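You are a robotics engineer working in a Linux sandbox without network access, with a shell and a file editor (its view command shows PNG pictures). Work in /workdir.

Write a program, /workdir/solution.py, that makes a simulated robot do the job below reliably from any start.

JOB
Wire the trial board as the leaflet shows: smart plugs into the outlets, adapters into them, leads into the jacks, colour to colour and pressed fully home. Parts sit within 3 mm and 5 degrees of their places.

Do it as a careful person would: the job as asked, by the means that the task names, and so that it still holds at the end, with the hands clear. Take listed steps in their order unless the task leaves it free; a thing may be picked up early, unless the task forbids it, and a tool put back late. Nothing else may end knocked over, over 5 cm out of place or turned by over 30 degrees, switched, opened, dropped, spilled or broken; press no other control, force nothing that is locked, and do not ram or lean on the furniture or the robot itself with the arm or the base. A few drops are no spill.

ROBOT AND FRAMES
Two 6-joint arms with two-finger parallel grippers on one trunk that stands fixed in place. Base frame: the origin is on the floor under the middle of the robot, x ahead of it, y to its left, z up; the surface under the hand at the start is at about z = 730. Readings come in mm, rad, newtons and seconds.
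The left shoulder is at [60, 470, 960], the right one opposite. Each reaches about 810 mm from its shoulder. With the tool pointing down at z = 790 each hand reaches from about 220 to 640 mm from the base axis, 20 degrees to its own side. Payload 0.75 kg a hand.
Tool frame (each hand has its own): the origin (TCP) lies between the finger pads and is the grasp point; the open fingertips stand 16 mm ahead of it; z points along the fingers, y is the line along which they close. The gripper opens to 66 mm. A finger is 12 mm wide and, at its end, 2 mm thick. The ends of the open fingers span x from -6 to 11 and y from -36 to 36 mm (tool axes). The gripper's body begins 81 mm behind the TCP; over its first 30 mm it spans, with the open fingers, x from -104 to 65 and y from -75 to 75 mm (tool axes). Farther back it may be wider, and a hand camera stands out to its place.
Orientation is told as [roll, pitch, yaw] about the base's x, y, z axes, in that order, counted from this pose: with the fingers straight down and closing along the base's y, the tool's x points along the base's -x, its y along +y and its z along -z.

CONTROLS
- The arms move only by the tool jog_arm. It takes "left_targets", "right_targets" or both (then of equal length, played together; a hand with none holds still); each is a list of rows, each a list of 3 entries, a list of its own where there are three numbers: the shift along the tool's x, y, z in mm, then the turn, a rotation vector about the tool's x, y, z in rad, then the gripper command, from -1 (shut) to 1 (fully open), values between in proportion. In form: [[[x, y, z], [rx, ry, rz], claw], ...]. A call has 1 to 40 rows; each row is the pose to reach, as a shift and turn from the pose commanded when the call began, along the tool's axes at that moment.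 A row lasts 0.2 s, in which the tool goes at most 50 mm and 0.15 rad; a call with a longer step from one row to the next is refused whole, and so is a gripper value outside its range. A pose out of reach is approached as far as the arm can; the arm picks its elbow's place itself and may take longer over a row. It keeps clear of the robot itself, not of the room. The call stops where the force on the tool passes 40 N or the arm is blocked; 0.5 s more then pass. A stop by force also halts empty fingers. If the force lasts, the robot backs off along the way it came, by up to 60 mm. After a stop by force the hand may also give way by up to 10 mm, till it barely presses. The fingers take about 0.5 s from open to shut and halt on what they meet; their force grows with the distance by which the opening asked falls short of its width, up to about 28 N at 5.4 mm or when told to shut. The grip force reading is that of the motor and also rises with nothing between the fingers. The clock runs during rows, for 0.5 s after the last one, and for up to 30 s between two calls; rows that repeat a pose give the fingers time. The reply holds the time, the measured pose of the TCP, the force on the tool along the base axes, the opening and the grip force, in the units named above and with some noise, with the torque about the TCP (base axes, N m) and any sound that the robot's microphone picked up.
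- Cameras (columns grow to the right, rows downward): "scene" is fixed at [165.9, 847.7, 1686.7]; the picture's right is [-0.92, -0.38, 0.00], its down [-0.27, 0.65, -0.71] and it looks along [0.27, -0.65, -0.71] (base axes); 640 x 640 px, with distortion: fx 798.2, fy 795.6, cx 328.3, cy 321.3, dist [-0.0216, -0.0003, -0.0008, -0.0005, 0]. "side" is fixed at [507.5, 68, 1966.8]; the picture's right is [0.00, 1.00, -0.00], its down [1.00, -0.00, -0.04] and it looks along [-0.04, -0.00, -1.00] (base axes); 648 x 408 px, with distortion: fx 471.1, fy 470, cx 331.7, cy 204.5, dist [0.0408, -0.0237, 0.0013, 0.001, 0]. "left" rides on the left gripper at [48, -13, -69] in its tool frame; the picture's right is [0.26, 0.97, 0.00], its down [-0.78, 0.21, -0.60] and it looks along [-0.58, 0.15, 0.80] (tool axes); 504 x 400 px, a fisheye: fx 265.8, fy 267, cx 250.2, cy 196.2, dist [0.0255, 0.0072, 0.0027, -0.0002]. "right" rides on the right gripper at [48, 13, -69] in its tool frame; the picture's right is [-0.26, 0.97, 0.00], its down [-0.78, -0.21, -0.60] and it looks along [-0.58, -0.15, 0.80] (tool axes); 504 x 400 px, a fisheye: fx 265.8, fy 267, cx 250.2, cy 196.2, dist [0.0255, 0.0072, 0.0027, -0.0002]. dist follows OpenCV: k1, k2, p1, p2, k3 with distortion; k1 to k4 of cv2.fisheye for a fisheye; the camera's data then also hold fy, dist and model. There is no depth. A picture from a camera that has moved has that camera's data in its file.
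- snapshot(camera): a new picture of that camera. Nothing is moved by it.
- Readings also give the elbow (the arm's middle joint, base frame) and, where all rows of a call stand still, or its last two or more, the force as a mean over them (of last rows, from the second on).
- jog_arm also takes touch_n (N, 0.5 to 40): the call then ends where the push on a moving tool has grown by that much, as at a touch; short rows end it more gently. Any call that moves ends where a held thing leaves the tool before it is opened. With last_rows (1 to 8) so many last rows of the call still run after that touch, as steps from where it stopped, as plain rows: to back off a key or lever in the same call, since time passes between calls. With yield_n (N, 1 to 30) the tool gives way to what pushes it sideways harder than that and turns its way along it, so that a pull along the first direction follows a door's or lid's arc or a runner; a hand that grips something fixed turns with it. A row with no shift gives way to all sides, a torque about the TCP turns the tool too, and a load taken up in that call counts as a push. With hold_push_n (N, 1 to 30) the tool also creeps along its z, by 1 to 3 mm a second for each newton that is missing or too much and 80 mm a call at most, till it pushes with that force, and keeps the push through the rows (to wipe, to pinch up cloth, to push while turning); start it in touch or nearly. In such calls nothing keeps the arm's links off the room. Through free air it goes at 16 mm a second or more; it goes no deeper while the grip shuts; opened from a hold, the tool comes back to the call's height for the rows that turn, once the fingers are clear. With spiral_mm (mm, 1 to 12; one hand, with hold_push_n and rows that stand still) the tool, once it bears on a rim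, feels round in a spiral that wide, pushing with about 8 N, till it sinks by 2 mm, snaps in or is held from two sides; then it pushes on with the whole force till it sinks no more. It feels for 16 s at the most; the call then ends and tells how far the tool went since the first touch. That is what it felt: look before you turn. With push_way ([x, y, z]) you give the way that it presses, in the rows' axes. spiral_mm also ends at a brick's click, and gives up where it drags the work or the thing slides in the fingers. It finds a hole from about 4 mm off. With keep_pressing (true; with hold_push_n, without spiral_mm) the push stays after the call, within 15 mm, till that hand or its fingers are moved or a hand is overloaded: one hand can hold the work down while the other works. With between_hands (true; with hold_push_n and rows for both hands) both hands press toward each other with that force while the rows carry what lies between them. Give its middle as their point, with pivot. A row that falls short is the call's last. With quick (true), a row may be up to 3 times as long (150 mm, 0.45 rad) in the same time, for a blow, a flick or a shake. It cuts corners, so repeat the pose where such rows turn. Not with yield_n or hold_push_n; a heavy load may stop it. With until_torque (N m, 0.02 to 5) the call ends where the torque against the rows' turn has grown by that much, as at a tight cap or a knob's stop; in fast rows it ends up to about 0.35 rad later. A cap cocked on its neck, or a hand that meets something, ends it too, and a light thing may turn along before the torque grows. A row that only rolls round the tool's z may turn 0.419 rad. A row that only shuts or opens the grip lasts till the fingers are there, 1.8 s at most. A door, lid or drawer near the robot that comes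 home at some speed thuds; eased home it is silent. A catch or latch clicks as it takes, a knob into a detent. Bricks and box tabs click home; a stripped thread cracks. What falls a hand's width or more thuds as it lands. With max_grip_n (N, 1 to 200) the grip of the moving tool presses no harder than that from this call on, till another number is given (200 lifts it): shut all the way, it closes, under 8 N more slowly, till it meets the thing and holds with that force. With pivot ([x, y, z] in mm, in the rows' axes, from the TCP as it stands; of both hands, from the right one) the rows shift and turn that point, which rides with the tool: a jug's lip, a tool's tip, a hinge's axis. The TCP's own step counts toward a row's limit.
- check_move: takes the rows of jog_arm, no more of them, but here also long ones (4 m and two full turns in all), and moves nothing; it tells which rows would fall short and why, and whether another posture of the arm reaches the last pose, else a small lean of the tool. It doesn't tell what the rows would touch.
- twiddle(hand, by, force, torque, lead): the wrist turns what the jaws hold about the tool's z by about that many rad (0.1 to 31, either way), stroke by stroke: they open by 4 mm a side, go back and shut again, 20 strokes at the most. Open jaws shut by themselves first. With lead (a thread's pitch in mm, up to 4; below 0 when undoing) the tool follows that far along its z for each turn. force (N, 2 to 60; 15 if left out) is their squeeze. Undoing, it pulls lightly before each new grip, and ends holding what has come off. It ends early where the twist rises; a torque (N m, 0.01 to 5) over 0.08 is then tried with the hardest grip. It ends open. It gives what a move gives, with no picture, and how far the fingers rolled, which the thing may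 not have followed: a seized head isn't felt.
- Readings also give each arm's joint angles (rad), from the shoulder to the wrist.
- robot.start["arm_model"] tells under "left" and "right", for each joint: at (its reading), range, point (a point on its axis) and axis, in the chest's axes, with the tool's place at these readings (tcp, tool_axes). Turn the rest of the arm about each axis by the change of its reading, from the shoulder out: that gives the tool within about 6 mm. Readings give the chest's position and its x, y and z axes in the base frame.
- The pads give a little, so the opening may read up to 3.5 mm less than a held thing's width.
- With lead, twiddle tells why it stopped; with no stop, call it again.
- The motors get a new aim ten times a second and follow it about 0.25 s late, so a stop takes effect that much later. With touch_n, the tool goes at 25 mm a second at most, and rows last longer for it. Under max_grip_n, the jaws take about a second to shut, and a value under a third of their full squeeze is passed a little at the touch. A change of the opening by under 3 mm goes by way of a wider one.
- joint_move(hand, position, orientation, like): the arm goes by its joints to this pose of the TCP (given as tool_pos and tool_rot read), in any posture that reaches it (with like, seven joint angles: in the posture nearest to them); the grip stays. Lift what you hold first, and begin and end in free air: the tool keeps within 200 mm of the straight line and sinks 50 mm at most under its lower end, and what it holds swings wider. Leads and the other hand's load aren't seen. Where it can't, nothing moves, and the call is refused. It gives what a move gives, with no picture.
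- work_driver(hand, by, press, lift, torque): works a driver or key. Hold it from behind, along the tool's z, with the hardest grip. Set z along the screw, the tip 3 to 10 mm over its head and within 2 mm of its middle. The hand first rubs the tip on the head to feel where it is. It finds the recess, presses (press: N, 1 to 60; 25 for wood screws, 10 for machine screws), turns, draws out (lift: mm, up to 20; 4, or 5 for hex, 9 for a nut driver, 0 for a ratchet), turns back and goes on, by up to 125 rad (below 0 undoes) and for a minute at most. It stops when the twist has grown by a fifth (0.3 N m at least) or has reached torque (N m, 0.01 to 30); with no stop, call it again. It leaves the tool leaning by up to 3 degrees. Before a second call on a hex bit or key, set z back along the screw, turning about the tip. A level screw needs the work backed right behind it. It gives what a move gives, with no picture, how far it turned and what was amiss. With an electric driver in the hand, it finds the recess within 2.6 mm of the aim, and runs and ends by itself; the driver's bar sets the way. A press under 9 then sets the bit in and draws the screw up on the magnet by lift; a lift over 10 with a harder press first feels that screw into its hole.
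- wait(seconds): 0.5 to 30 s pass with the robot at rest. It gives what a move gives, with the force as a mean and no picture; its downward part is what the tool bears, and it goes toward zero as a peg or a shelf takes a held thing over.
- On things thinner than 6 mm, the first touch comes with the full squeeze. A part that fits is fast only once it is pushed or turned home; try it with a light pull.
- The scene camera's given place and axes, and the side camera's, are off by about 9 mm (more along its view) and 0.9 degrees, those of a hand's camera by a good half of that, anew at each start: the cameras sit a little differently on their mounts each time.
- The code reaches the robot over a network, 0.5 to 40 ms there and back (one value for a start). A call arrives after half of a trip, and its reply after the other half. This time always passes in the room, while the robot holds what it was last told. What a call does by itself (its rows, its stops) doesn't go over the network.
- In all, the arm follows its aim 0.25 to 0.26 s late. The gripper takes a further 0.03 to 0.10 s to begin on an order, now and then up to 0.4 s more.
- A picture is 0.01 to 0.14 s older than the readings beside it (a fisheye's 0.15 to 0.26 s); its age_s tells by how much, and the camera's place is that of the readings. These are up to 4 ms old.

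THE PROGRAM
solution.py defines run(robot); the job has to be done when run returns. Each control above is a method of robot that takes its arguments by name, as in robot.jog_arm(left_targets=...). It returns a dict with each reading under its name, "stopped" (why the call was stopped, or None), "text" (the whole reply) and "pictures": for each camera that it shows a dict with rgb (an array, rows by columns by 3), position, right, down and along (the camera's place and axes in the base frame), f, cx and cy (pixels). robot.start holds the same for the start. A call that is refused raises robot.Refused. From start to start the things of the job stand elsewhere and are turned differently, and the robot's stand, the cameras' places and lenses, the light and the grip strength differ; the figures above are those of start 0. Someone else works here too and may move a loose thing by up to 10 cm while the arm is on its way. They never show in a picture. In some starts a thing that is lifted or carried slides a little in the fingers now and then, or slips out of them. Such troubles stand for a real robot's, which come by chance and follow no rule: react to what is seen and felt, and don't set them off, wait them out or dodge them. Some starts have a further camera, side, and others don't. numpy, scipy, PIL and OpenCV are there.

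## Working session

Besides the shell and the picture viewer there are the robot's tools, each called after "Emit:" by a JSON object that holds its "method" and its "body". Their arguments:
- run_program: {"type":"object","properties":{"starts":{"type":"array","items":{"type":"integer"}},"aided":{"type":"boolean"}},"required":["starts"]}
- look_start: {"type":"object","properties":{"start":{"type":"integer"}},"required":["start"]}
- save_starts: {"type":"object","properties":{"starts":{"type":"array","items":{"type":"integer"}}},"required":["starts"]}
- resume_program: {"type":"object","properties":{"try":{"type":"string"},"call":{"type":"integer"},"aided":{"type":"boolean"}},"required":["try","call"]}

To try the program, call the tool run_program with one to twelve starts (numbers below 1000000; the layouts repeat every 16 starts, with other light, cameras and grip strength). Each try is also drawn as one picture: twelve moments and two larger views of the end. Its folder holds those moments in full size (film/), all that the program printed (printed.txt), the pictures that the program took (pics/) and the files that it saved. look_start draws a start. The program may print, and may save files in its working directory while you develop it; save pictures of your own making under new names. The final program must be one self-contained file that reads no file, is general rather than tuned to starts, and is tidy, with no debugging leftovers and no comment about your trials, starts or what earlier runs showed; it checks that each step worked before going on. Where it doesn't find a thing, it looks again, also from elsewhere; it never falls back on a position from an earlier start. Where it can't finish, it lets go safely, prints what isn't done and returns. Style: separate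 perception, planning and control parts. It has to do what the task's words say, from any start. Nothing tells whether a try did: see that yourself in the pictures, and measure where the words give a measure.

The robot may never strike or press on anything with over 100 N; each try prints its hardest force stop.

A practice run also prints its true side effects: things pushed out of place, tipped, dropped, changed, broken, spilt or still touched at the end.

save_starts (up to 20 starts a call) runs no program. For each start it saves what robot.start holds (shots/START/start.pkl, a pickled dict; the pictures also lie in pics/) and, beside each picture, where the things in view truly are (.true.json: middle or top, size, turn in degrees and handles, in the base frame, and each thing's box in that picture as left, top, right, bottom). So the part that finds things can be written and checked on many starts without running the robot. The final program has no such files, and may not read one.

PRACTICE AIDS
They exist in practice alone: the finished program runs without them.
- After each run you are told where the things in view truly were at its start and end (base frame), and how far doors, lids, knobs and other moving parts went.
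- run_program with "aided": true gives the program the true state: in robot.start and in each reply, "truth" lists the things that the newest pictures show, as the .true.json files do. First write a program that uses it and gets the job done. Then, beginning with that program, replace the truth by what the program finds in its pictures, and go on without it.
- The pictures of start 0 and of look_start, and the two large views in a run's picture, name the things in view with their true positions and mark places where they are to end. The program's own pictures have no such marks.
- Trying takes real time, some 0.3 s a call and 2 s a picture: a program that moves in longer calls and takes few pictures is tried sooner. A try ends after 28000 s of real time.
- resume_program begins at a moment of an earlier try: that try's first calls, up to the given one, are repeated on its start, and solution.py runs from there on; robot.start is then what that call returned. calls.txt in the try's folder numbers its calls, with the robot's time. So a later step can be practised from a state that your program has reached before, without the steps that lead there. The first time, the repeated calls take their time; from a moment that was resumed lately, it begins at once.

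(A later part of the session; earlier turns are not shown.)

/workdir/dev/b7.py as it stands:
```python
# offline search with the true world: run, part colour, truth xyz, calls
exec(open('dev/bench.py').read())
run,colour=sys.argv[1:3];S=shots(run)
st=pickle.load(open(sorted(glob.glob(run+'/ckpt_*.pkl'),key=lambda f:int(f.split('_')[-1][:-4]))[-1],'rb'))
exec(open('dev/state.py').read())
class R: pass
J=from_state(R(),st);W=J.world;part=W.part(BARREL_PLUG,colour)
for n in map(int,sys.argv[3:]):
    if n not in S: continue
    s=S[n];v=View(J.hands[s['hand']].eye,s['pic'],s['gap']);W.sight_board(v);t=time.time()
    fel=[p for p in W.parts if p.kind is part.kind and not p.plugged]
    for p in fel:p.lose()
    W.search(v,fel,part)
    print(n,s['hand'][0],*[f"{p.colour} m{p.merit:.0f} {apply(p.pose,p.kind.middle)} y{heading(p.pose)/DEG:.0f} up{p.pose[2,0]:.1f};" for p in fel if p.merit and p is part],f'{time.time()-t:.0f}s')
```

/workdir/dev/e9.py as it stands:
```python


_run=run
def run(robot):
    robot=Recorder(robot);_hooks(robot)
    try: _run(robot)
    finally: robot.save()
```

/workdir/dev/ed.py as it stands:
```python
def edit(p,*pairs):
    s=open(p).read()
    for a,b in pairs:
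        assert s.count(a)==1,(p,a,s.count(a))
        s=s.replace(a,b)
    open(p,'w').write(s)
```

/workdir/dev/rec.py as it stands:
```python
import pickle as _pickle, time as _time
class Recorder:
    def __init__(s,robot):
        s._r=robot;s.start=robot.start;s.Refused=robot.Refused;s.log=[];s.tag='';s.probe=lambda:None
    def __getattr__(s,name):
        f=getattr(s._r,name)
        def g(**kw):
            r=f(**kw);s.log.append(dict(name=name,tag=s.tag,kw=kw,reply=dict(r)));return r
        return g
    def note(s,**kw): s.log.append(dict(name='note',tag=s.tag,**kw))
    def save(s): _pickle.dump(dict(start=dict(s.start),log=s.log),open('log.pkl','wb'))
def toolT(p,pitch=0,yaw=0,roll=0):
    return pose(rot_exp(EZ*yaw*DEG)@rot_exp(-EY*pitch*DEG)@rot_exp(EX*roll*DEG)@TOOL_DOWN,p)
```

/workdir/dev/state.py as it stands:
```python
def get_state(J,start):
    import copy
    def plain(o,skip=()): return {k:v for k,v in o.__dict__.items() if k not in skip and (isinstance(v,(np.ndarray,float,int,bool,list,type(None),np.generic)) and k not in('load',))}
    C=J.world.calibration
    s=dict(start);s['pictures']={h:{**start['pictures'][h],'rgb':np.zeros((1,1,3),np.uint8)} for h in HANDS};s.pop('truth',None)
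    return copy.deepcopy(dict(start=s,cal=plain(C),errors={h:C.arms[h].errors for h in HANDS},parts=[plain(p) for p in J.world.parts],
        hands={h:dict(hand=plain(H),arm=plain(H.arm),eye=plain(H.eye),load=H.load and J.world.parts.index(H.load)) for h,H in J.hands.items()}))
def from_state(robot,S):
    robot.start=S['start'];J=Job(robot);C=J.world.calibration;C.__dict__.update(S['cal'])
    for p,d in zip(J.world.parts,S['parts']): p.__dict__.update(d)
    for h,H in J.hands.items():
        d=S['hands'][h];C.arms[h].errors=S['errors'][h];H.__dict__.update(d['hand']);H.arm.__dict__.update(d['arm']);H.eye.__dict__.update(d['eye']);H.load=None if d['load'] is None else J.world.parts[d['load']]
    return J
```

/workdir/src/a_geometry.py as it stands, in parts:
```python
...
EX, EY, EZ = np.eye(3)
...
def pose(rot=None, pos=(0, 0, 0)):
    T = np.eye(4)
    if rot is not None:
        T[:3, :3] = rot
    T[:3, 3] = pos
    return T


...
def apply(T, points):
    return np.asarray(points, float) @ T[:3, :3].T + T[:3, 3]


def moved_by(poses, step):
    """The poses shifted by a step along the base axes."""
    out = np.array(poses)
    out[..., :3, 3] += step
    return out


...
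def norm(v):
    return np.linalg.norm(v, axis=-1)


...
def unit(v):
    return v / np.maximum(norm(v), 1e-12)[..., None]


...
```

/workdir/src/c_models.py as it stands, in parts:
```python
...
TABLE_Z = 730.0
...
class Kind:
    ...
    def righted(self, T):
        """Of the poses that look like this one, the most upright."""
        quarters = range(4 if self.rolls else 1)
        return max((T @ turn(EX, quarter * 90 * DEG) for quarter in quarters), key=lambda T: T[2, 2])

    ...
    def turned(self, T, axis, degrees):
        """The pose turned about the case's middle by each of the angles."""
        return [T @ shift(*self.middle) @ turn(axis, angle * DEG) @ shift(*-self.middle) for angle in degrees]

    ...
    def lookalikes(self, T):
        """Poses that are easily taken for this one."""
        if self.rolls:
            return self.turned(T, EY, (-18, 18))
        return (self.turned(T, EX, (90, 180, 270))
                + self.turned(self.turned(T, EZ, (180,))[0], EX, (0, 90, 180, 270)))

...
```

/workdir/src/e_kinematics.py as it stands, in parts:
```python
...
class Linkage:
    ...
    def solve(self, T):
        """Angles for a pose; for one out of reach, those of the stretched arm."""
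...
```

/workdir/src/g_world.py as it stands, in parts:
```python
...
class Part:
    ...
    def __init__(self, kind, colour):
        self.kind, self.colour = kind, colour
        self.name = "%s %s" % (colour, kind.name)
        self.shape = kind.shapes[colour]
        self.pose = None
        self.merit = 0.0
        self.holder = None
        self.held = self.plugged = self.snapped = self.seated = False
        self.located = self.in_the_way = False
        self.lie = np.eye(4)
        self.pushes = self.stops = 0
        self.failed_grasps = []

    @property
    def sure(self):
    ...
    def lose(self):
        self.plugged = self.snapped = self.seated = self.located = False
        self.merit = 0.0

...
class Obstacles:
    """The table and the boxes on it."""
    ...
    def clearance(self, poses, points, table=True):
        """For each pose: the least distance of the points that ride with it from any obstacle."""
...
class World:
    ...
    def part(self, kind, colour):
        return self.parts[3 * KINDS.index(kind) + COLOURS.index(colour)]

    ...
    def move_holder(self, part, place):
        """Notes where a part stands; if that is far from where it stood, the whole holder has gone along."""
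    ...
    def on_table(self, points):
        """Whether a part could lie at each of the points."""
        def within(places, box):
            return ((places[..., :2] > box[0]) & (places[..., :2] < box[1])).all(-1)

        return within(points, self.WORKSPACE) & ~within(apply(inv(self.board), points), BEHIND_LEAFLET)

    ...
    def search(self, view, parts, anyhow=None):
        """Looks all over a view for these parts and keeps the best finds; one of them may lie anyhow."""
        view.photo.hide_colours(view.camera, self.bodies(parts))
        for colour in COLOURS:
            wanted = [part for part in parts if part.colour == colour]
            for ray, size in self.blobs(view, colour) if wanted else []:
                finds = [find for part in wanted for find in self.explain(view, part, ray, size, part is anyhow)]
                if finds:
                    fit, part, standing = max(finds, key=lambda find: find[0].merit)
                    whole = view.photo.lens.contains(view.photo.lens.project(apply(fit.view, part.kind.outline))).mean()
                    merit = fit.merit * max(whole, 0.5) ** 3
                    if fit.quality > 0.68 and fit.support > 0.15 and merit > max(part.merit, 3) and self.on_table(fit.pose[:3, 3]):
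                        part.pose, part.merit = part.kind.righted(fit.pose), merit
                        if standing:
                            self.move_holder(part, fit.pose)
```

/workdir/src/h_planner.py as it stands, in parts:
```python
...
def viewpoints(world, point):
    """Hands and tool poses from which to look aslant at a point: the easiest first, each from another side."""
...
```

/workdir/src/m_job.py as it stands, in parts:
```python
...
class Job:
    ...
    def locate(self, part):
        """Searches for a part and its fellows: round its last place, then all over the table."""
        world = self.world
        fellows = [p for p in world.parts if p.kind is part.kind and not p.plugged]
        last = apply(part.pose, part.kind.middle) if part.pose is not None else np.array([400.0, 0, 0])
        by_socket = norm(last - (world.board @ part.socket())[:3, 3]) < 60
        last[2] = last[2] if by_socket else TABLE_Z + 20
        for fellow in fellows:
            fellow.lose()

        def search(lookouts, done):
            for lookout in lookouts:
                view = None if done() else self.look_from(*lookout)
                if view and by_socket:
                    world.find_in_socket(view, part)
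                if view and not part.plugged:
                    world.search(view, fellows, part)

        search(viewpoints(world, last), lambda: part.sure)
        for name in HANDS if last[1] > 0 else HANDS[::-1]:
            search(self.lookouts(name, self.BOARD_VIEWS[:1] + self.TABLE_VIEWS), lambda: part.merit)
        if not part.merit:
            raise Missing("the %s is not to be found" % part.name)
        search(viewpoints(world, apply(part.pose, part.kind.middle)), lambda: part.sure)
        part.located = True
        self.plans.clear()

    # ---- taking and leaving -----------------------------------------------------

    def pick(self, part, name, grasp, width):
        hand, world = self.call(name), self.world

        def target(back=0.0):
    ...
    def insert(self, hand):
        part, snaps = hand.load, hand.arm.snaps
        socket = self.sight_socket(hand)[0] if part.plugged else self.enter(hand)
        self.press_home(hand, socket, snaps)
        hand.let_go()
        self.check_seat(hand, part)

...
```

```bash
cd /workdir && cat > /tmp/e2.py <<'EOF'
import sys;sys.path.insert(0,'dev')
from ed import edit
edit('src/c_models.py',
('''            return self.turned(T, EY, (-18, 18))''','''            return self.turned(T, EY, (-18, 18)) + self.turned(T, EZ, (180,))'''))
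edit('src/g_world.py',
('''        self.failed_grasps = []
''','''        self.failed_grasps = []
        self.sight_lines = []
'''),
('''        self.merit = 0.0

    def socket''','''        self.merit = 0.0
        self.sight_lines = []

    def socket'''),
('''                    if fit.quality > 0.68 and fit.support > 0.15 and merit > max(part.merit, 3) and self.on_table(fit.pose[:3, 3]):
                        part.pose, part.merit = part.kind.righted(fit.pose), merit
                        if standing:
                            self.move_holder(part, fit.pose)
''','''                    if fit.quality < 0.68 or fit.support < 0.15 or merit < 3 or not self.on_table(fit.pose[:3, 3]):
                        continue
                    part.sight_lines.append((view.camera[:3, 3], unit(apply(fit.pose, part.kind.middle) - view.camera[:3, 3])))
                    if merit > part.merit:
                        part.pose, part.merit = part.kind.righted(fit.pose), merit
                        if standing:
                            self.move_holder(part, fit.pose)

    def in_the_open(self, part):
        """Whether a part stands in its holder or lies on the bare table, so that one view tells its distance."""
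        points = apply(part.pose, part.kind.outline)
        room = Obstacles(self, part).clearance(part.pose[None], part.kind.outline, table=False)[0]
        return part.plugged or part.standing or (room > 20 and np.sort(points[:, 2])[2] < TABLE_Z + 5)

    def triangulate(self, part):
        """Moves a part to where the lines of sight to it meet."""
        middle = apply(part.pose, part.kind.middle)
        normal, pull = 0.005 * np.eye(3), np.zeros(3)
        for origin, ray in part.sight_lines:
            across = np.eye(3) - np.outer(ray, ray)
            if norm(across @ (origin - middle)) < 35:
                normal, pull = normal + across, pull + across @ (origin - middle)
        part.pose = moved_by(part.pose, np.linalg.solve(normal, pull))
'''))
edit('src/m_job.py',
('''        search(viewpoints(world, apply(part.pose, part.kind.middle)), lambda: part.sure)
        part.located = True
''','''        search(viewpoints(world, apply(part.pose, part.kind.middle)),
               lambda: part.sure and (world.in_the_open(part) or len(part.sight_lines) > 2))
        if not world.in_the_open(part):
            world.triangulate(part)
        for fellow in fellows:
            if fellow is not part and fellow.merit and not world.in_the_open(fellow):
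                fellow.lose()
        part.located = True
'''))
EOF
python3 /tmp/e2.py && cat >> dev/b7.py <<'EOF'
    if part.merit:
        ALL=globals().get('ALL',[])+part.sight_lines;part.sight_lines=ALL;o=W.in_the_open(part);W.triangulate(part);print('     tri',o,apply(part.pose,part.kind.middle))
EOF
(timeout 280 python3 dev/b7.py runs/017_start17 blue 366 369 371 2>&1 | tail -12;  timeout 280 python3 dev/b7.py runs/017_start21 green 414  420  424  443 2>&1 | tail -12) > /tmp/o1 & timeout 500 python3 dev/b7.py runs/017_start30 green 379  388 390  409 2>&1 | tail -12; wait; cat /tmp/o1
```

```text
379 r green m40 [ 457.66 -119.87  772.92] y157 up-0.1; 4s
     tri False [ 457.66 -119.87  772.92]
388 l green m20 [ 452.88 -111.21  772.81] y156 up-0.7; 5s
     tri False [ 457.28 -118.71  770.13]
390 l green m35 [ 464.57 -132.26  759.49] y153 up-0.7; 8s
     tri False [ 457.53 -119.74  770.94]
409 r green m32 [ 457.39 -120.08  773.34] y138 up-0.6; 12s
     tri False [ 457.74 -119.92  771.06]
366 r blue m45 [475.96   6.22 749.6 ] y-2 up0.0; 5s
     tri False [475.96   6.22 749.6 ]
369 l blue m39 [477.74   1.57 745.86] y-15 up0.0; 5s
     tri False [475.16   4.97 752.2 ]
371 l blue m34 [472.05   5.09 757.35] y-10 up0.5; 10s
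     tri False [475.09   5.1  752.41]
414 r green m33 [ 476.67 -165.62  758.13] y11 up-0.1; 10s
     tri False [ 476.67 -165.62  758.13]
420 l green m23 [ 469.07 -151.54  755.01] y48 up0.1; 2s
     tri False [ 482.48 -164.87  747.98]
424 l green m24 [ 480.53 -159.25  752.61] y-171 up0.1; 2s
     tri False [ 483.07 -164.9   747.54]
443 r green m27 [ 485.4  -166.44  742.17] y10 up-0.0; 8s
     tri False [ 482.94 -164.93  747.45]
```

```bash
cd /workdir; ls; ls dev; wc -l src/*.py; cat dev/full.sh dev/mk.sh
```

```text
__pycache__
bak
dev
pics
runs
shots
solution.py
src
start0
v
b1.py
b2.py
b3.py
b4.py
b5.py
b6.py
b7.py
ba0.py
ba1.py
bench.py
boardviews.pkl
boardviews2.pkl
brief.sh
c1.py
c2.py
c3.py
c4.py
c5.py
c6.py
ckpt_old.py
crop.py
e1.py
e2.py
e3.py
e4.py
e5.py
e6.py
e7.py
e8.py
e9.py
ed.py
entries.py
full.sh
geom.py
geom2.py
heard.py
hooks.py
k1.py
k2.py
lib.py
mk.sh
mont.py
old
picks.py
presses.py
rd.py
rec.py
refine.py
replay.py
resume.sh
show.py
snaps.py
state.py
t1.py
t2.py
t3.py
t4.py
t5.py
t6.py
t7.py
t8.py
tilts.py
tipall.py
tipz.py
txt.py
vcat.py
xbase.py
zoom.py
   171 src/a_geometry.py
   145 src/b_shapes.py
   188 src/c_models.py
   297 src/d_vision.py
   173 src/e_kinematics.py
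    49 src/f_eyes.py
   342 src/g_world.py
   296 src/h_planner.py
   123 src/k_arm.py
    95 src/l_hand.py
   384 src/m_job.py
  2263 total
#!/bin/bash
cd /workdir; dev/mk.sh dev/rec.py dev/state.py dev/hooks.py dev/e9.py
#!/bin/bash
# dev/mk.sh extra files... -> solution.py
cd /workdir; cat src/*.py "$@" > solution.py; python3 -m py_compile solution.py && wc -l solution.py
```

```bash
cd /workdir; cat src/m_job.py
```

```text
# =============================================================================
# The job
# =============================================================================

class Job:
    # Where a hand looks from: x, y toward its own side, z, pitch, yaw toward its own side.
    BOARD_VIEWS = ((390, 110, 930, 0, 0), (430, 90, 870, 25, -15))
    TABLE_VIEWS = ((340, 300, 920, 5, 0), (480, 320, 900, 20, 0), (340, 170, 920, 0, -20), (400, 430, 900, 10, 25),
                   (560, 230, 920, 25, -10), (330, 60, 900, -20, 0), (330, 330, 900, -25, 0), (560, 450, 920, 25, 10))
    TRIALS = np.array([(0, 0), (0, 0), (0, -1.3), (0, 1.3), (1.4, 0), (-1.4, 0)])  # aims (mm) across a socket's mouth
    FLUSH = 0.8  # a gap (mm) that no more pressing is spent on

    def __init__(self, robot):
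        self.world = World(robot.start)
        self.hands = {name: Hand(robot, name, self.world) for name in HANDS}
        self.plans = {}
        self.check_views = {}

    def call(self, name):
        """Hands the table over to one arm."""
        for hand in self.hands.values():
            if hand.name != name:
                hand.park()
        return self.hands[name]

    # ---- finding ----------------------------------------------------------------

    def look_from(self, name, tool):
        """A view from this pose, or None where the hand can't get there."""
        try:
            hand = self.call(name)
            hand.arm.open_to(66)
            hand.travel(tool, 42.0)
        except Trouble as trouble:
            print(trouble)
            return None
        picture = hand.eye.snapshot()
        if hand.eye.mount_count < 200 and hand.arm.gap > 64.5:
            hand.eye.measure_mount(picture)
        view = View(hand.eye, picture, hand.arm.gap)
        fit = self.world.sight_board(view)
        if fit:
            hand.eye.measure_glare(fit)
        return view

    def lookouts(self, name, places):
        side = self.hands[name].side
        return [(name, looking_pose((x, y * side, z), pitch, yaw * side)) for x, y, z, pitch, yaw in places]

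    def survey(self):
        world = self.world
        for hand in self.hands.values():
            hand.arm.rebase()
        for name, kinds in (("left", (ADAPTER, BARREL_PLUG)), ("right", (SMART_PLUG,))):
            for lookout in self.lookouts(name, self.BOARD_VIEWS):
                self.look_from(*lookout)
            for lookout in self.lookouts(name, self.TABLE_VIEWS):
                unsure = [p for p in world.parts if p.kind in kinds and not p.sure]
                view = self.look_from(*lookout) if unsure or world.board is None else None
                if view and world.board is not None:
                    world.search(view, unsure)
        if world.board is None:
            raise Missing("the board is not to be found")

    def locate(self, part):
        """Searches for a part and its fellows: round its last place, then all over the table."""
        world = self.world
        fellows = [p for p in world.parts if p.kind is part.kind and not p.plugged]
        last = apply(part.pose, part.kind.middle) if part.pose is not None else np.array([400.0, 0, 0])
        by_socket = norm(last - (world.board @ part.socket())[:3, 3]) < 60
        last[2] = last[2] if by_socket else TABLE_Z + 20
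        for fellow in fellows:
            fellow.lose()

        def search(lookouts, done):
            for lookout in lookouts:
                view = None if done() else self.look_from(*lookout)
                if view and by_socket:
                    world.find_in_socket(view, part)
                if view and not part.plugged:
                    world.search(view, fellows, part)

        search(viewpoints(world, last), lambda: part.sure)
        for name in HANDS if last[1] > 0 else HANDS[::-1]:
            search(self.lookouts(name, self.BOARD_VIEWS[:1] + self.TABLE_VIEWS), lambda: part.merit)
        if not part.merit:
            raise Missing("the %s is not to be found" % part.name)
        search(viewpoints(world, apply(part.pose, part.kind.middle)),
               lambda: part.sure and (world.in_the_open(part) or len(part.sight_lines) > 2))
        if not world.in_the_open(part):
            world.triangulate(part)
        for fellow in fellows:
            if fellow is not part and fellow.merit and not world.in_the_open(fellow):
                fellow.lose()
        part.located = True
        self.plans.clear()

    # ---- taking and leaving -----------------------------------------------------

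    def pick(self, part, name, grasp, width):
        hand, world = self.call(name), self.world

        def target(back=0.0):
            return part.kind.levelled(part.pose) @ grasp @ shift(z=-back)

        hand.arm.open_to(width + SPARE_OPENING)
        part.pose = world.place_of(part)
        planned = part.pose
        hand.travel(target(APPROACH))
        world.measure(hand.look(), part, 8, 5)
        distance, angle = separation(*map(part.kind.levelled, (planned, part.pose)))
        if distance > 20 or angle > 15 * DEG:
            raise Trouble("the %s has moved" % part.name)
        part.failed_grasps.append((name, grasp))
        hand.home_in(target(APPROACH), target(25), 2.0, 2)
        world.measure(hand.look(), part, 3, 2)
        hand.glide(target(), 5)
        hand.take(part, width)
        if not hand.gripping:
            hand.let_go()
            raise Trouble("the fingers did not close on the %s" % part.name)
        if not part.plugged:
            hand.slide(28 * EZ, 5)
        self.check_load(hand, settled=False)
        part.failed_grasps.pop()

    def check_load(self, hand, settled=True):
        """Measures how the part lies in the fingers; returns the view."""
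        if not hand.gripping:
            raise Trouble("the %s is not in the hand" % hand.load.name)
        view = hand.look()
        hand.grasp = self.world.measure_grasp(view, hand.load, hand.grasp, hand.askew, settled)
        return view

    def put_down(self, hand, station):
        part = hand.load
        hand.travel(moved_by(station, 25 * EZ) @ hand.level_grasp)
        self.check_load(hand)
        hand.glide(station @ hand.level_grasp, 4)
        hand.let_go()
        part.pose, part.stops = station, part.stops + 1
        if part.kind.rolls:  # its lead may flick it round
            part.lose()
            self.world.search(hand.look(), [part], part)
        else:
            self.world.measure(hand.look(), part, 5, 5)

    def lay_aside(self, hand):
        """Leaves the held part on the bare table, however it sits in the fingers."""
        part = hand.load
        tool = laying_pose(self.world, part, hand.model, hand.tool, hand.outline())
        if hand.tool[2, 3] < 850:
            hand.draw_back(15)
        hand.travel(moved_by(tool, 30 * EZ))
        hand.glide(tool, 4)
        part.lose()
        hand.let_go()

    # ---- plugging in ------------------------------------------------------------

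    def sight_socket(self, hand, strained=False):
        """Looks at the held part and its socket together; returns the socket's pose and the part's pose in it."""
        part, view = hand.load, self.check_load(hand)
        socket = self.world.measure_socket(view, part, [(part.shape, view.tool @ inv(hand.grasp))], strained)
        return socket, inv(socket) @ view.tool @ inv(hand.grasp)

    def enter(self, hand):
        """Gets the prongs into the mouth of the socket, trying round it if need be; returns the socket's pose."""
        part, kind = hand.load, hand.load.kind
        asides = np.insert(self.TRIALS, np.abs(kind.way).argmax(), 0, 1)

        def before(socket, distance, aside=asides[0]):
            return socket @ shift(*(aside - (kind.prong + distance) * kind.way)) @ hand.level_grasp

        hand.travel(before(self.world.board @ part.socket(), 18))
        socket, _ = self.sight_socket(hand)
        way = socket[:3, :3] @ kind.way
        for aside in asides:
            for distance in (5, 3, 3, 3):
                hand.home_in(before(socket, 18, aside), before(socket, distance, aside), 0.8, 3)
                socket, lie = self.sight_socket(hand)
                miss, distance = kind.tip(lie)
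                if norm(miss - aside) < 0.75 and 1 < distance < 6:
                    break
            hand.slide((distance + 6.5) * way, 2)
            lie = self.sight_socket(hand, True)[1]
            if not kind.entered(lie):
                hand.press(hand.aim, way, kind.forces[0])
                lie = self.sight_socket(hand, True)[1]
            if kind.entered(lie):
                part.plugged, part.lie = True, lie
                return socket
            hand.glide(before(socket, 18), 5)
            self.check_load(hand, settled=False)
        raise Trouble("the %s does not enter its socket" % part.name)

    def press_home(self, hand, socket, snaps):
        """Pushes harder and harder, against the part's lean, till it has snapped in and lies flush or sticks askew."""
        part, kind, grasp = hand.load, hand.load.kind, hand.level_grasp
        way, lean, boost = socket[:3, :3] @ kind.way, np.zeros(3), 0.0
        part.pushes += 1
        try:
            for count, force in enumerate(kind.forces):
                former_gap, snapped = kind.gap(part.lie), part.snapped or hand.arm.snaps > snaps
                slant = np.eye(3) if kind.rolls else rot_exp(-4 * lean)
                hand.press(socket @ pose(rot_exp(lean)) @ grasp, socket[:3, :3] @ slant @ kind.way, force + boost)
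                part.lie = self.sight_socket(hand, True)[1]
                gap, tilt = kind.gap(part.lie), rot_log(kind.levelled(part.lie)[:3, :3])
                stuck = former_gap - gap < 0.25
                if (snapped or hand.arm.snaps > snaps) and gap < self.FLUSH:
                    break
                if stuck and (snapped and kind.seated(part.lie) or count > 2 and norm(tilt) > 2 * DEG):
                    break
                lean = np.clip(lean - 0.7 * tilt, -3 * DEG, 3 * DEG)
                if not kind.rolls:
                    boost = np.clip(boost + 0.7 * (force + 2 - hand.arm.force[2]), -5, 10)
            hand.press(socket @ part.lie @ hand.grasp, way, 0)
        finally:
            part.snapped |= hand.arm.snaps > snaps

    def check_seat(self, hand, part):
        self.check_views[part] = hand.name, hand.tool
        self.world.measure_lie(hand.look(), part)

    def insert(self, hand):
        part, snaps = hand.load, hand.arm.snaps
        socket = self.sight_socket(hand)[0] if part.plugged else self.enter(hand)
        self.press_home(hand, socket, snaps)
        hand.let_go()
        self.check_seat(hand, part)

    # ---- the whole --------------------------------------------------------------

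    def plan(self, part, *questions):
        """Puts each question to the plain plan, then to the one that may turn the part any way, till there is an answer."""
        for question in questions:
            for anyhow in (False, True):
                if (part, anyhow) not in self.plans:
                    self.plans[part, anyhow] = GraspPlan(self.world, part, anyhow)
                try:
                    return question(self.plans[part, anyhow])
                except Trouble as trouble:
                    refusal = trouble
        raise refusal

    def holder_of(self, part):
        return next((hand for hand in self.hands.values() if hand.load is part), None)

    def carry(self, hand):
        """Takes the held part to its socket, or to a place where it can be gripped anew."""
        part, station = hand.load, None
        if not part.plugged:
            station = self.plan(part, lambda plan: plan.next_stop(hand.name, hand.level_grasp, hand.width))
        if part.kind is ADAPTER and not part.plugged:
            for tool in lead_detour(self.world, part, hand.tool)[:None if station is None else -1]:
                hand.travel(within_reach(hand.model.linkage, tool))
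        if station is None:
            self.insert(hand)
        else:
            self.put_down(hand, station)

    def advance(self, part):
        """Takes a part one step toward its socket."""
        hand, place = self.holder_of(part), self.world.place_of(part)
        if hand:
            self.carry(hand)
        elif not (part.sure or part.located):
            self.locate(part)
        else:
            try:
                choice = self.plan(part, lambda plan: plan.pick(place), lambda plan: plan.snatch(place))
            except Trouble:
                part.lose()
                raise Missing("there is no way to grasp the " + part.name)
            self.pick(part, *choice)

    def recover(self, part, trouble, again):
        """Brings the hands into a known state after a step has gone wrong, maybe not for the first time."""
        hand, blocked = self.holder_of(part), isinstance(trouble, Blocked)
        if hand and part.plugged:
            if not blocked:
                hand.press(hand.tool, self.world.board[:3, :3] @ part.kind.way, 0)
            hand.let_go()
            self.check_seat(hand, part)
        elif hand:
            hand.arm.grip(0)
            if not hand.gripping:
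                part.lose()
                hand.let_go()
            elif again or not blocked:
                self.lay_aside(hand)
        elif blocked:
            if not part.plugged:
                part.lose()
            for hand in self.hands.values():
                if hand.tool[2, 3] < 880:
                    hand.draw_back(30)

    def pursue(self, part, reached, steps):
        """Goes on with a part, getting over what goes wrong, till the aim is reached or out of reach."""
        dead_ends = failures = part.pushes = part.stops = 0
        self.plans.clear()
        for _ in range(steps):
            if reached() or dead_ends > 3 or part.pushes > 4:
                break
            try:
                self.advance(part)
                failures = 0
            except Trouble as trouble:
                print(trouble)
                dead_ends += isinstance(trouble, Missing)
                failures += 1
                try:
                    self.recover(part, trouble, failures > 1)
                except Trouble as further:
                    print(further)

    def install(self, part):
        self.pursue(part, lambda: part.done, 36)
        self.free_hands()

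    def clear_away(self, barrel):
        """Lays an adapter's barrel plug in its lane before the next lead can come to lie on it."""
        def laid():
            return not barrel.held and (barrel.stops > 1 or barrel.stops and off_lane(self.world, barrel, barrel.pose) < 60)

        barrel.lose()
        barrel.in_the_way = True
        self.pursue(barrel, laid, 16)
        barrel.in_the_way = False
        self.free_hands()

    def inspect(self):
        """Looks over the wired board, and closely at what seems amiss; an adapter's seat tells its smart plug's too."""
        world = self.world
        for kind in (BARREL_PLUG, ADAPTER):
            parts = [part for part in world.parts if part.kind is kind]
            middle = np.mean([apply(world.place_of(part), kind.middle) for part in parts], 0)
            tool = looking_pose(middle, 25) @ shift(z=-90)
            name = min(HANDS, key=lambda name: posture_cost(self.hands[name].model, tool))
            for part in world.doubtful(self.look_from(name, tool), parts):
                if part in self.check_views and world.doubtful(self.look_from(*self.check_views[part]), [part]):
                    part.seated = False

    def work(self):
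        world = self.world
        for _ in range(3):
            for kind in KINDS:
                for part in world.undone(kind) * 2:
                    barrel = world.part(BARREL_PLUG, part.colour)
                    if not part.done:
                        self.install(part)
                        if kind is ADAPTER and part.done and world.undone(kind) and not barrel.plugged:
                            self.clear_away(barrel)
                if world.undone(kind):
                    return
            self.inspect()
            if not world.undone(*KINDS):
                return

    def free_hands(self):
        for hand in self.hands.values():
            if hand.load:
                hand.let_go() if hand.load.plugged else self.lay_aside(hand)

    def leave(self):
        """Empties the hands and takes them away."""
        for step in [self.free_hands] + [hand.park for hand in self.hands.values()]:
            try:
                step()
            except Trouble as trouble:
                print(trouble)


def run(robot):
    job = Job(robot)
    try:
        job.survey()
        job.work()
    except Trouble as trouble:
        print(trouble)
    job.leave()
    undone = [part.name for part in job.world.undone(*KINDS)]
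    print("Not done: " + ", ".join(undone) if undone else "Done: all nine plugs are seated.")
```

```bash
cd /workdir; cat src/g_world.py
```

```text
# =============================================================================
# Perception: the things on the table
# =============================================================================

class Part:
    """One plug: where it was last seen, how well, and how far it has got."""

    def __init__(self, kind, colour):
        self.kind, self.colour = kind, colour
        self.name = "%s %s" % (colour, kind.name)
        self.shape = kind.shapes[colour]
        self.pose = None
        self.merit = 0.0
        self.holder = None
        self.held = self.plugged = self.snapped = self.seated = False
        self.located = self.in_the_way = False
        self.lie = np.eye(4)
        self.pushes = self.stops = 0
        self.failed_grasps = []
        self.sight_lines = []

    @property
    def sure(self):
        return self.merit >= (12 if self.kind is BARREL_PLUG else 22)

    @property
    def done(self):
        return self.plugged and self.seated and not self.held and (self.snapped or self.pushes > 1)

    @property
    def standing(self):
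        return self.holder is not None and separation(self.holder, self.pose)[0] < 5

    def lose(self):
        self.plugged = self.snapped = self.seated = self.located = False
        self.merit = 0.0
        self.sight_lines = []

    def socket(self):
        """Its seated pose in the board's axes."""
        if self.kind is BARREL_PLUG:
            return JACKS[self.colour]
        return OUTLETS[self.colour] @ ADAPTER_SEAT if self.kind is ADAPTER else OUTLETS[self.colour]


def flat_doubt(T, sideways, yaw, height=3.0, tilt=2.0):
    """Covariance, in its own axes, of a thing that may have slid and turned on a level face."""
    return carry_spread(spread((sideways, sideways, height), (tilt, tilt, yaw)), pose(None, T[:3, 3]), T)


class Obstacles:
    """The table and the boxes on it."""

    def __init__(self, world, without=None, leads=False):
        boxes = [(np.eye(4), PLINTH)] + [(world.board, box) for box in BOARD_BOXES]
        for part in world.parts:
            place = world.place_of(part)
            if part.holder is not None:
                boxes.append((part.holder, np.array([part.kind.holder.low, part.kind.holder.high])))
            if part is not without and place is not None:
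                boxes.append((place, part.kind.bulk))
                if leads and part.plugged and part.kind is ADAPTER:
                    boxes.append((place, HANGING_LEAD))
        self.boxes = [(inv(T @ shift(*box.mean(0))), (box[1] - box[0]) / 2) for T, box in boxes]

    def clearance(self, poses, points, table=True):
        """For each pose: the least distance of the points that ride with it from any obstacle."""
        places = (points @ np.swapaxes(poses[:, :3, :3], 1, 2) + poses[:, None, :3, 3]).astype(np.float32)
        least = places[..., 2].min(1) - TABLE_Z if table else np.full(len(poses), np.inf)
        for T, half in self.boxes:
            beyond = np.abs(places @ T[:3, :3].T.astype(np.float32) + T[:3, 3].astype(np.float32)) - half.astype(np.float32)
            least = np.minimum(least, np.maximum(np.maximum(beyond[..., 0], beyond[..., 1]), beyond[..., 2]).min(1))
        return least

    def lower(self, poses, points, way):
        """The poses moved along a way till their points bear on something."""
        poses = poses.copy()
        for _ in range(10):
            poses[:, :3, 3] += (self.clearance(poses, points)[:, None] + 1) * way
        return poses


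class World:
    """What is known about the board and the parts, and how a view adds to it."""

    WORKSPACE = np.array([[190, -680], [880, 680]])

    def __init__(self, start):
        self.calibration = Calibration(start)
        self.parts = [Part(kind, colour) for kind in KINDS for colour in COLOURS]

    @property
    def board(self):
        return self.calibration.board

    def part(self, kind, colour):
        return self.parts[3 * KINDS.index(kind) + COLOURS.index(colour)]

    def undone(self, *kinds):
        return [part for part in self.parts if part.kind in kinds and not part.done]

    def place_of(self, part):
        return None if part.held else self.board @ part.socket() @ part.lie if part.plugged else part.pose

    def bodies(self, without=(), board=True):
        """Shapes and poses of all that is known to be where it was seen."""
        bodies = [(BOARD, self.board)] if board and self.board is not None else []
        bodies += [(p.shape, self.place_of(p)) for p in self.parts if p not in without and p.merit and not p.held]
        return bodies + [(p.kind.holder, p.holder) for p in self.parts if p.holder is not None and p.merit]

    # ---- things whose place is roughly known ------------------------------------

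    def guess_board(self, view):
        grid = np.array([shift(x, y, TABLE_Z) @ turn(EZ, yaw * DEG) for x in range(380, 661, 20)
                         for y in range(-160, 221, 25) for yaw in range(-30, 31, 10)])
        return grid[support(view.photo, view.camera, BOARD, grid)[0].argmax()]

    def fit_board(self, view, plugs=(), extra=(), strained=False):
        """Fits the board, as one piece with these plugs; None where too little of it is seen."""
        shape = Shape(BOARD.solids + [s.placed(p.socket() @ p.lie) for p in plugs for s in p.shape.solids], 2.5) if plugs else BOARD
        if self.board is None:
            guess = self.guess_board(view)
            doubt = flat_doubt(guess, 15, 5) + carry_spread(self.calibration.tool_doubt(view.hand, view.angles), view.tool, guess)
        else:
            guess, doubt = self.board, 2 * self.calibration.board_doubt(view.hand, view.angles)
            doubt = doubt + strained * carry_spread(spread(2.5, 1), view.tool, guess)
        if support(view.photo, view.camera, shape, guess[None])[1][0] < 2500:
            return None
        bodies = [(shape, guess), view.fingers, *extra] + self.bodies(plugs, board=False)
        fit = Fit(view.photo, view.camera, bodies, 0, doubt) if np.trace(doubt[:3, :3]) < 60 else None
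        if not fit or fit.quality < 0.85:
            start = coarse_fit(view.photo, view.camera, shape, guess, doubt)
            wider = Fit(view.photo, view.camera, bodies, 0, doubt, start)
            fit = wider if not fit or wider.quality > fit.quality else fit
        return None if fit.quality < 0.65 or fit.count < 40 or fit.surprise > 40 else fit

    def sight_board(self, view, extra=(), strained=False):
        """Fits the board and, unless the arm is under strain, refines the calibration; the parts keep their places by the board."""
        fit, former = self.fit_board(view, (), extra, strained), self.board
        if fit and not strained:
            self.calibration.add(view.hand, view.angles, view.mount @ fit.view,
                                 np.linalg.inv(fit.information + np.linalg.inv(spread(30, 10))))
            view.place()
            for part in self.parts if former is not None else []:
                part.pose, part.holder = (T if T is None else self.board @ inv(former) @ T for T in (part.pose, part.holder))
        return fit

    def fit_part(self, view, part, guess, doubt, coarse=False, standing=False, reaches=(9, 4, 3)):
        """Fits a part's edges; the fit's support tells whether the colour is right, its merit how telling it is."""
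        start = coarse_fit(view.photo, view.camera, part.shape, guess, doubt, 300, 5) if coarse else guess
        others = [view.fingers] + self.bodies([part]) + ([(part.kind.holder, start)] if standing else [])
        fit = Fit(view.photo, view.camera, [(part.shape, guess)] + others, 0, doubt, start, reaches)
        score, size = support(view.photo, view.camera, part.shape, fit.pose[None], part.colour)
        slack = 10 + 0.15 * support(view.photo, view.camera, part.shape, fit.pose[None])[1][0]
        fit.support = (score[0] + 0.4 * slack) / (size[0] + slack)
        fit.merit = fit.count * (fit.quality - 0.5) * np.clip((fit.support + 0.15) / 0.45, 0, 1)
        fit.rank = fit.merit * fit.quality ** 4 + 1e-3 * fit.quality
        return fit

    def refit(self, view, part, guesses, doubt, standing=False, wary=False, least=0.62):
        """Fits a part near some guesses, looking farther and farther; None where it isn't there."""
        doubt = doubt + (len(guesses) > 1) * spread(0, (10, 0, 0))
        fits = [self.fit_part(view, part, guess, doubt, False, standing) for guess in guesses]
        for scale, enough in ((1, 0.88), (6, 0.72)):
            if max(fit.quality for fit in fits) < enough:
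                fits += [self.fit_part(view, part, guess, scale * doubt, True, standing) for guess in guesses]
        best = max(fits, key=lambda fit: fit.rank)
        if wary:
            others = [self.fit_part(view, part, guess, doubt if part.kind.rolls else spread(3, 4), not part.kind.rolls)
                      for guess in part.kind.lookalikes(best.pose)]
            best = max([best] + [fit for fit in others if fit.rank > 1.25 * best.rank], key=lambda fit: fit.rank)
        return best if best.quality > least and best.merit > 0 and best.count > 12 else None

    def measure(self, view, part, sideways, yaw):
        """Brings the pose of a lying part up to date."""
        kind, standing = part.kind, part.standing
        guess = part.pose if standing else kind.grounded(part.pose)
        fit = self.refit(view, part, kind.rollings(guess), flat_doubt(guess, sideways, yaw), standing, not (standing or kind.rolls))
        if not fit:
            part.lose()
            raise Trouble("the %s is not where it was" % part.name)
        part.pose, part.merit = kind.righted(fit.pose), max(fit.merit, 30)
        if standing:
            self.move_holder(part, fit.pose)

    def move_holder(self, part, place):
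        """Notes where a part stands; if that is far from where it stood, the whole holder has gone along."""
        if part.holder is not None and separation(part.holder, place)[0] > 12:
            motion = shift(*place[:2, 3]) @ turn(EZ, heading(place) - heading(part.holder)) @ shift(*-part.holder[:2, 3])
            for other in self.parts:
                if other.kind is part.kind and other is not part and other.holder is not None and not (other.standing and other.sure):
                    other.pose = motion @ other.pose if other.standing else other.pose
                    other.holder = motion @ other.holder
        part.holder = place

    def measure_grasp(self, view, part, grasp, rolled, settled):
        """The tool's pose in the axes of the part that it holds; a settled grasp is given up only on good grounds."""
        guess = view.tool @ inv(grasp)
        doubt = carry_spread(spread((3, 1, 3), (1.5, 5, 1.5)), view.tool @ shift(*part.kind.pad), guess)
        fit = self.fit_part(view, part, guess, doubt * (0.01 if part.kind.rolls else 0.1)) if settled else None
        if not fit or fit.quality < 0.85:
            anew = self.refit(view, part, part.kind.rollings(guess) if rolled else [guess], doubt,
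                              wary=part.kind.rolls and not settled, least=0.52)
            fit = anew if anew and (not fit or anew.quality > fit.quality + 0.1) else fit
        if not fit or fit.quality < 0.52 or fit.merit <= 0:
            raise Trouble("the %s is not to be seen in the hand" % part.name)
        return inv(part.kind.righted(fit.pose)) @ view.tool

    def measure_socket(self, view, part, extra=(), strained=False):
        """The socket's pose: from the board, from the plugs that hide it, or else from the calibration."""
        fit = self.sight_board(view, extra, strained)
        if not fit or fit.count < 70:
            fit = self.fit_board(view, [other for other in self.parts if other.done and other is not part], extra, strained) or fit
        return (view.camera @ fit.view if fit else self.board) @ part.socket()

    def lie_in(self, view, part, socket):
        """The pose of a plugged part in its socket, or None where it isn't seen there."""
        doubt = spread(0.7 + 2 * np.abs(part.kind.way), 1.5) + part.kind.rolls * spread(0, (4, 0, 0))
        fit = self.refit(view, part, part.kind.rollings(socket @ part.lie), doubt)
        lie = inv(socket) @ part.kind.righted(fit.pose) if fit else None
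        return lie if fit and part.kind.entered(lie) else None

    def measure_lie(self, view, part):
        lie = self.lie_in(view, part, self.measure_socket(view, part))
        if lie is None:
            part.lose()
            raise Trouble("the %s is not in its socket" % part.name)
        part.lie, part.seated = lie, part.kind.seated(lie)
        part.pose = self.place_of(part)

    def doubtful(self, view, parts):
        """Those of the plugged parts that a view does not show to be seated."""
        fit = view and self.sight_board(view)
        lies = [self.lie_in(view, part, view.camera @ fit.view @ part.socket()) if fit else None for part in parts]
        return [part for part, lie in zip(parts, lies) if lie is None or not part.kind.seated(lie)]

    # ---- things whose place is unknown ------------------------------------------

    def on_table(self, points):
        """Whether a part could lie at each of the points."""
        def within(places, box):
            return ((places[..., :2] > box[0]) & (places[..., :2] < box[1])).all(-1)

        return within(points, self.WORKSPACE) & ~within(apply(inv(self.board), points), BEHIND_LEAFLET)

    def blobs(self, view, colour):
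        """Ray and solid angle of each patch of a colour."""
        mask = (view.photo.evidence()[MATERIALS.index(colour)] > 0.2).astype(np.uint8)
        count, labels = cv2.connectedComponents(cv2.dilate(mask, np.ones((7, 7))))
        found = []
        for label in range(1, count):
            pixels = np.argwhere((labels == label) & (mask > 0))[:, ::-1]
            if len(pixels) >= 20:
                ray = view.camera[:3, :3] @ view.photo.lens.rays(pixels.mean(0))
                if ray[2] < -0.3:
                    found.append((ray, len(pixels) / view.photo.lens.focal[0] ** 2))
        return found

    def guesses(self, view, part, poses, ray, size, hover):
        """Moves the poses so that the part's colour comes on a patch; returns the likely ones, best first.

        They keep their heights or, with 'hover', end that far from whatever lies behind the patch.
        """
        points, normals, areas, materials = part.shape.skin()
        own = materials == MATERIALS.index(part.colour)
        shown = np.maximum(-(ray @ poses[:, :3, :3]) @ normals[own].T, 0) * areas[own] + 1e-6
        offset = (poses[:, :3, :3] @ (shown @ points[own] / shown.sum(1)[:, None])[..., None])[..., 0]
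        height = offset[:, 2] + poses[:, 2, 3] if hover is None else np.full(len(poses), TABLE_Z + 130)
        poses = poses.copy()
        poses[:, :3, 3] = view.camera[:3, 3] + ((height - view.camera[2, 3]) / ray[2])[:, None] * ray - offset
        if hover is not None:
            poses = moved_by(Obstacles(self, part).lower(poses, part.kind.outline, ray), -hover * ray)
        share = size * norm(poses[:, :3, 3] + offset - view.camera[:3, 3]) ** 2 / shown.sum(1)
        poses = poses[self.on_table(poses[:, :3, 3]) & (share > 0.25) & (share < 2.5)]
        score = support(view.photo, view.camera, part.shape, poses)[0] if len(poses) else np.zeros(0)
        return poses[np.argsort(-score)[:(score > 0).sum()]]

    def explain(self, view, part, ray, size, anyhow):
        """Fits of a part to a patch, each with whether it stands in its holder."""
        kind = part.kind
        families = [(kind.usual_poses, None, 6 if kind.rolls else 3)]
        if anyhow:
            families += [(kind.lying_poses, 0, 7), (kind.leaning_poses, 0, 5)]
            families += [(kind.leaning_poses, hover, 5) for hover in (18, 36) if kind.rolls]
        finds = []
        for poses, hover, count in families:
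            tried, standing = [], bool(kind.holder) and hover is None
            for guess in self.guesses(view, part, poses, ray, size, hover)[:300]:
                if len(tried) < count and all(separation(guess, other)[1] > (25 if kind.rolls else 40) * DEG for other in tried):
                    tried.append(guess)
                    doubt = flat_doubt(guess, 6, 10, 4, 10 if poses is kind.leaning_poses else 2) + kind.rolls * spread(0, (12, 0, 0))
                    finds.append((self.fit_part(view, part, guess, doubt, True, standing, (5, 3, 3)), part, standing))
            if any(fit.quality > 0.9 and fit.merit > 12 for fit, _, _ in finds):
                break
        return finds

    def find_in_socket(self, view, part):
        """Looks whether a lost part sticks in its socket, if only halfway."""
        kind, socket = part.kind, self.board @ part.socket()
        guess = socket @ shift(*(-0.3 * kind.prong * kind.way))
        if support(view.photo, view.camera, part.shape, guess[None])[1][0] > 300:
            fit = self.refit(view, part, kind.rollings(guess), spread(4, 6), least=0.8)
            if fit and fit.merit > 15 and kind.entered(inv(socket) @ fit.pose):
                part.pose, part.merit, part.plugged = kind.righted(fit.pose), 30.0, True
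                part.lie = inv(socket) @ part.pose

    def search(self, view, parts, anyhow=None):
        """Looks all over a view for these parts and keeps the best finds; one of them may lie anyhow."""
        view.photo.hide_colours(view.camera, self.bodies(parts))
        for colour in COLOURS:
            wanted = [part for part in parts if part.colour == colour]
            for ray, size in self.blobs(view, colour) if wanted else []:
                finds = [find for part in wanted for find in self.explain(view, part, ray, size, part is anyhow)]
                if finds:
                    fit, part, standing = max(finds, key=lambda find: find[0].merit)
                    whole = view.photo.lens.contains(view.photo.lens.project(apply(fit.view, part.kind.outline))).mean()
                    merit = fit.merit * max(whole, 0.5) ** 3
                    if fit.quality < 0.68 or fit.support < 0.15 or merit < 3 or not self.on_table(fit.pose[:3, 3]):
                        continue
                    part.sight_lines.append((view.camera[:3, 3], unit(apply(fit.pose, part.kind.middle) - view.camera[:3, 3])))
                    if merit > part.merit:
                        part.pose, part.merit = part.kind.righted(fit.pose), merit
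                        if standing:
                            self.move_holder(part, fit.pose)

    def in_the_open(self, part):
        """Whether a part stands in its holder or lies on the bare table, so that one view tells its distance."""
        points = apply(part.pose, part.kind.outline)
        room = Obstacles(self, part).clearance(part.pose[None], part.kind.outline, table=False)[0]
        return part.plugged or part.standing or (room > 20 and np.sort(points[:, 2])[2] < TABLE_Z + 5)

    def triangulate(self, part):
        """Moves a part to where the lines of sight to it meet."""
        middle = apply(part.pose, part.kind.middle)
        normal, pull = 0.005 * np.eye(3), np.zeros(3)
        for origin, ray in part.sight_lines:
            across = np.eye(3) - np.outer(ray, ray)
            if norm(across @ (origin - middle)) < 35:
                normal, pull = normal + across, pull + across @ (origin - middle)
        part.pose = moved_by(part.pose, np.linalg.solve(normal, pull))
```

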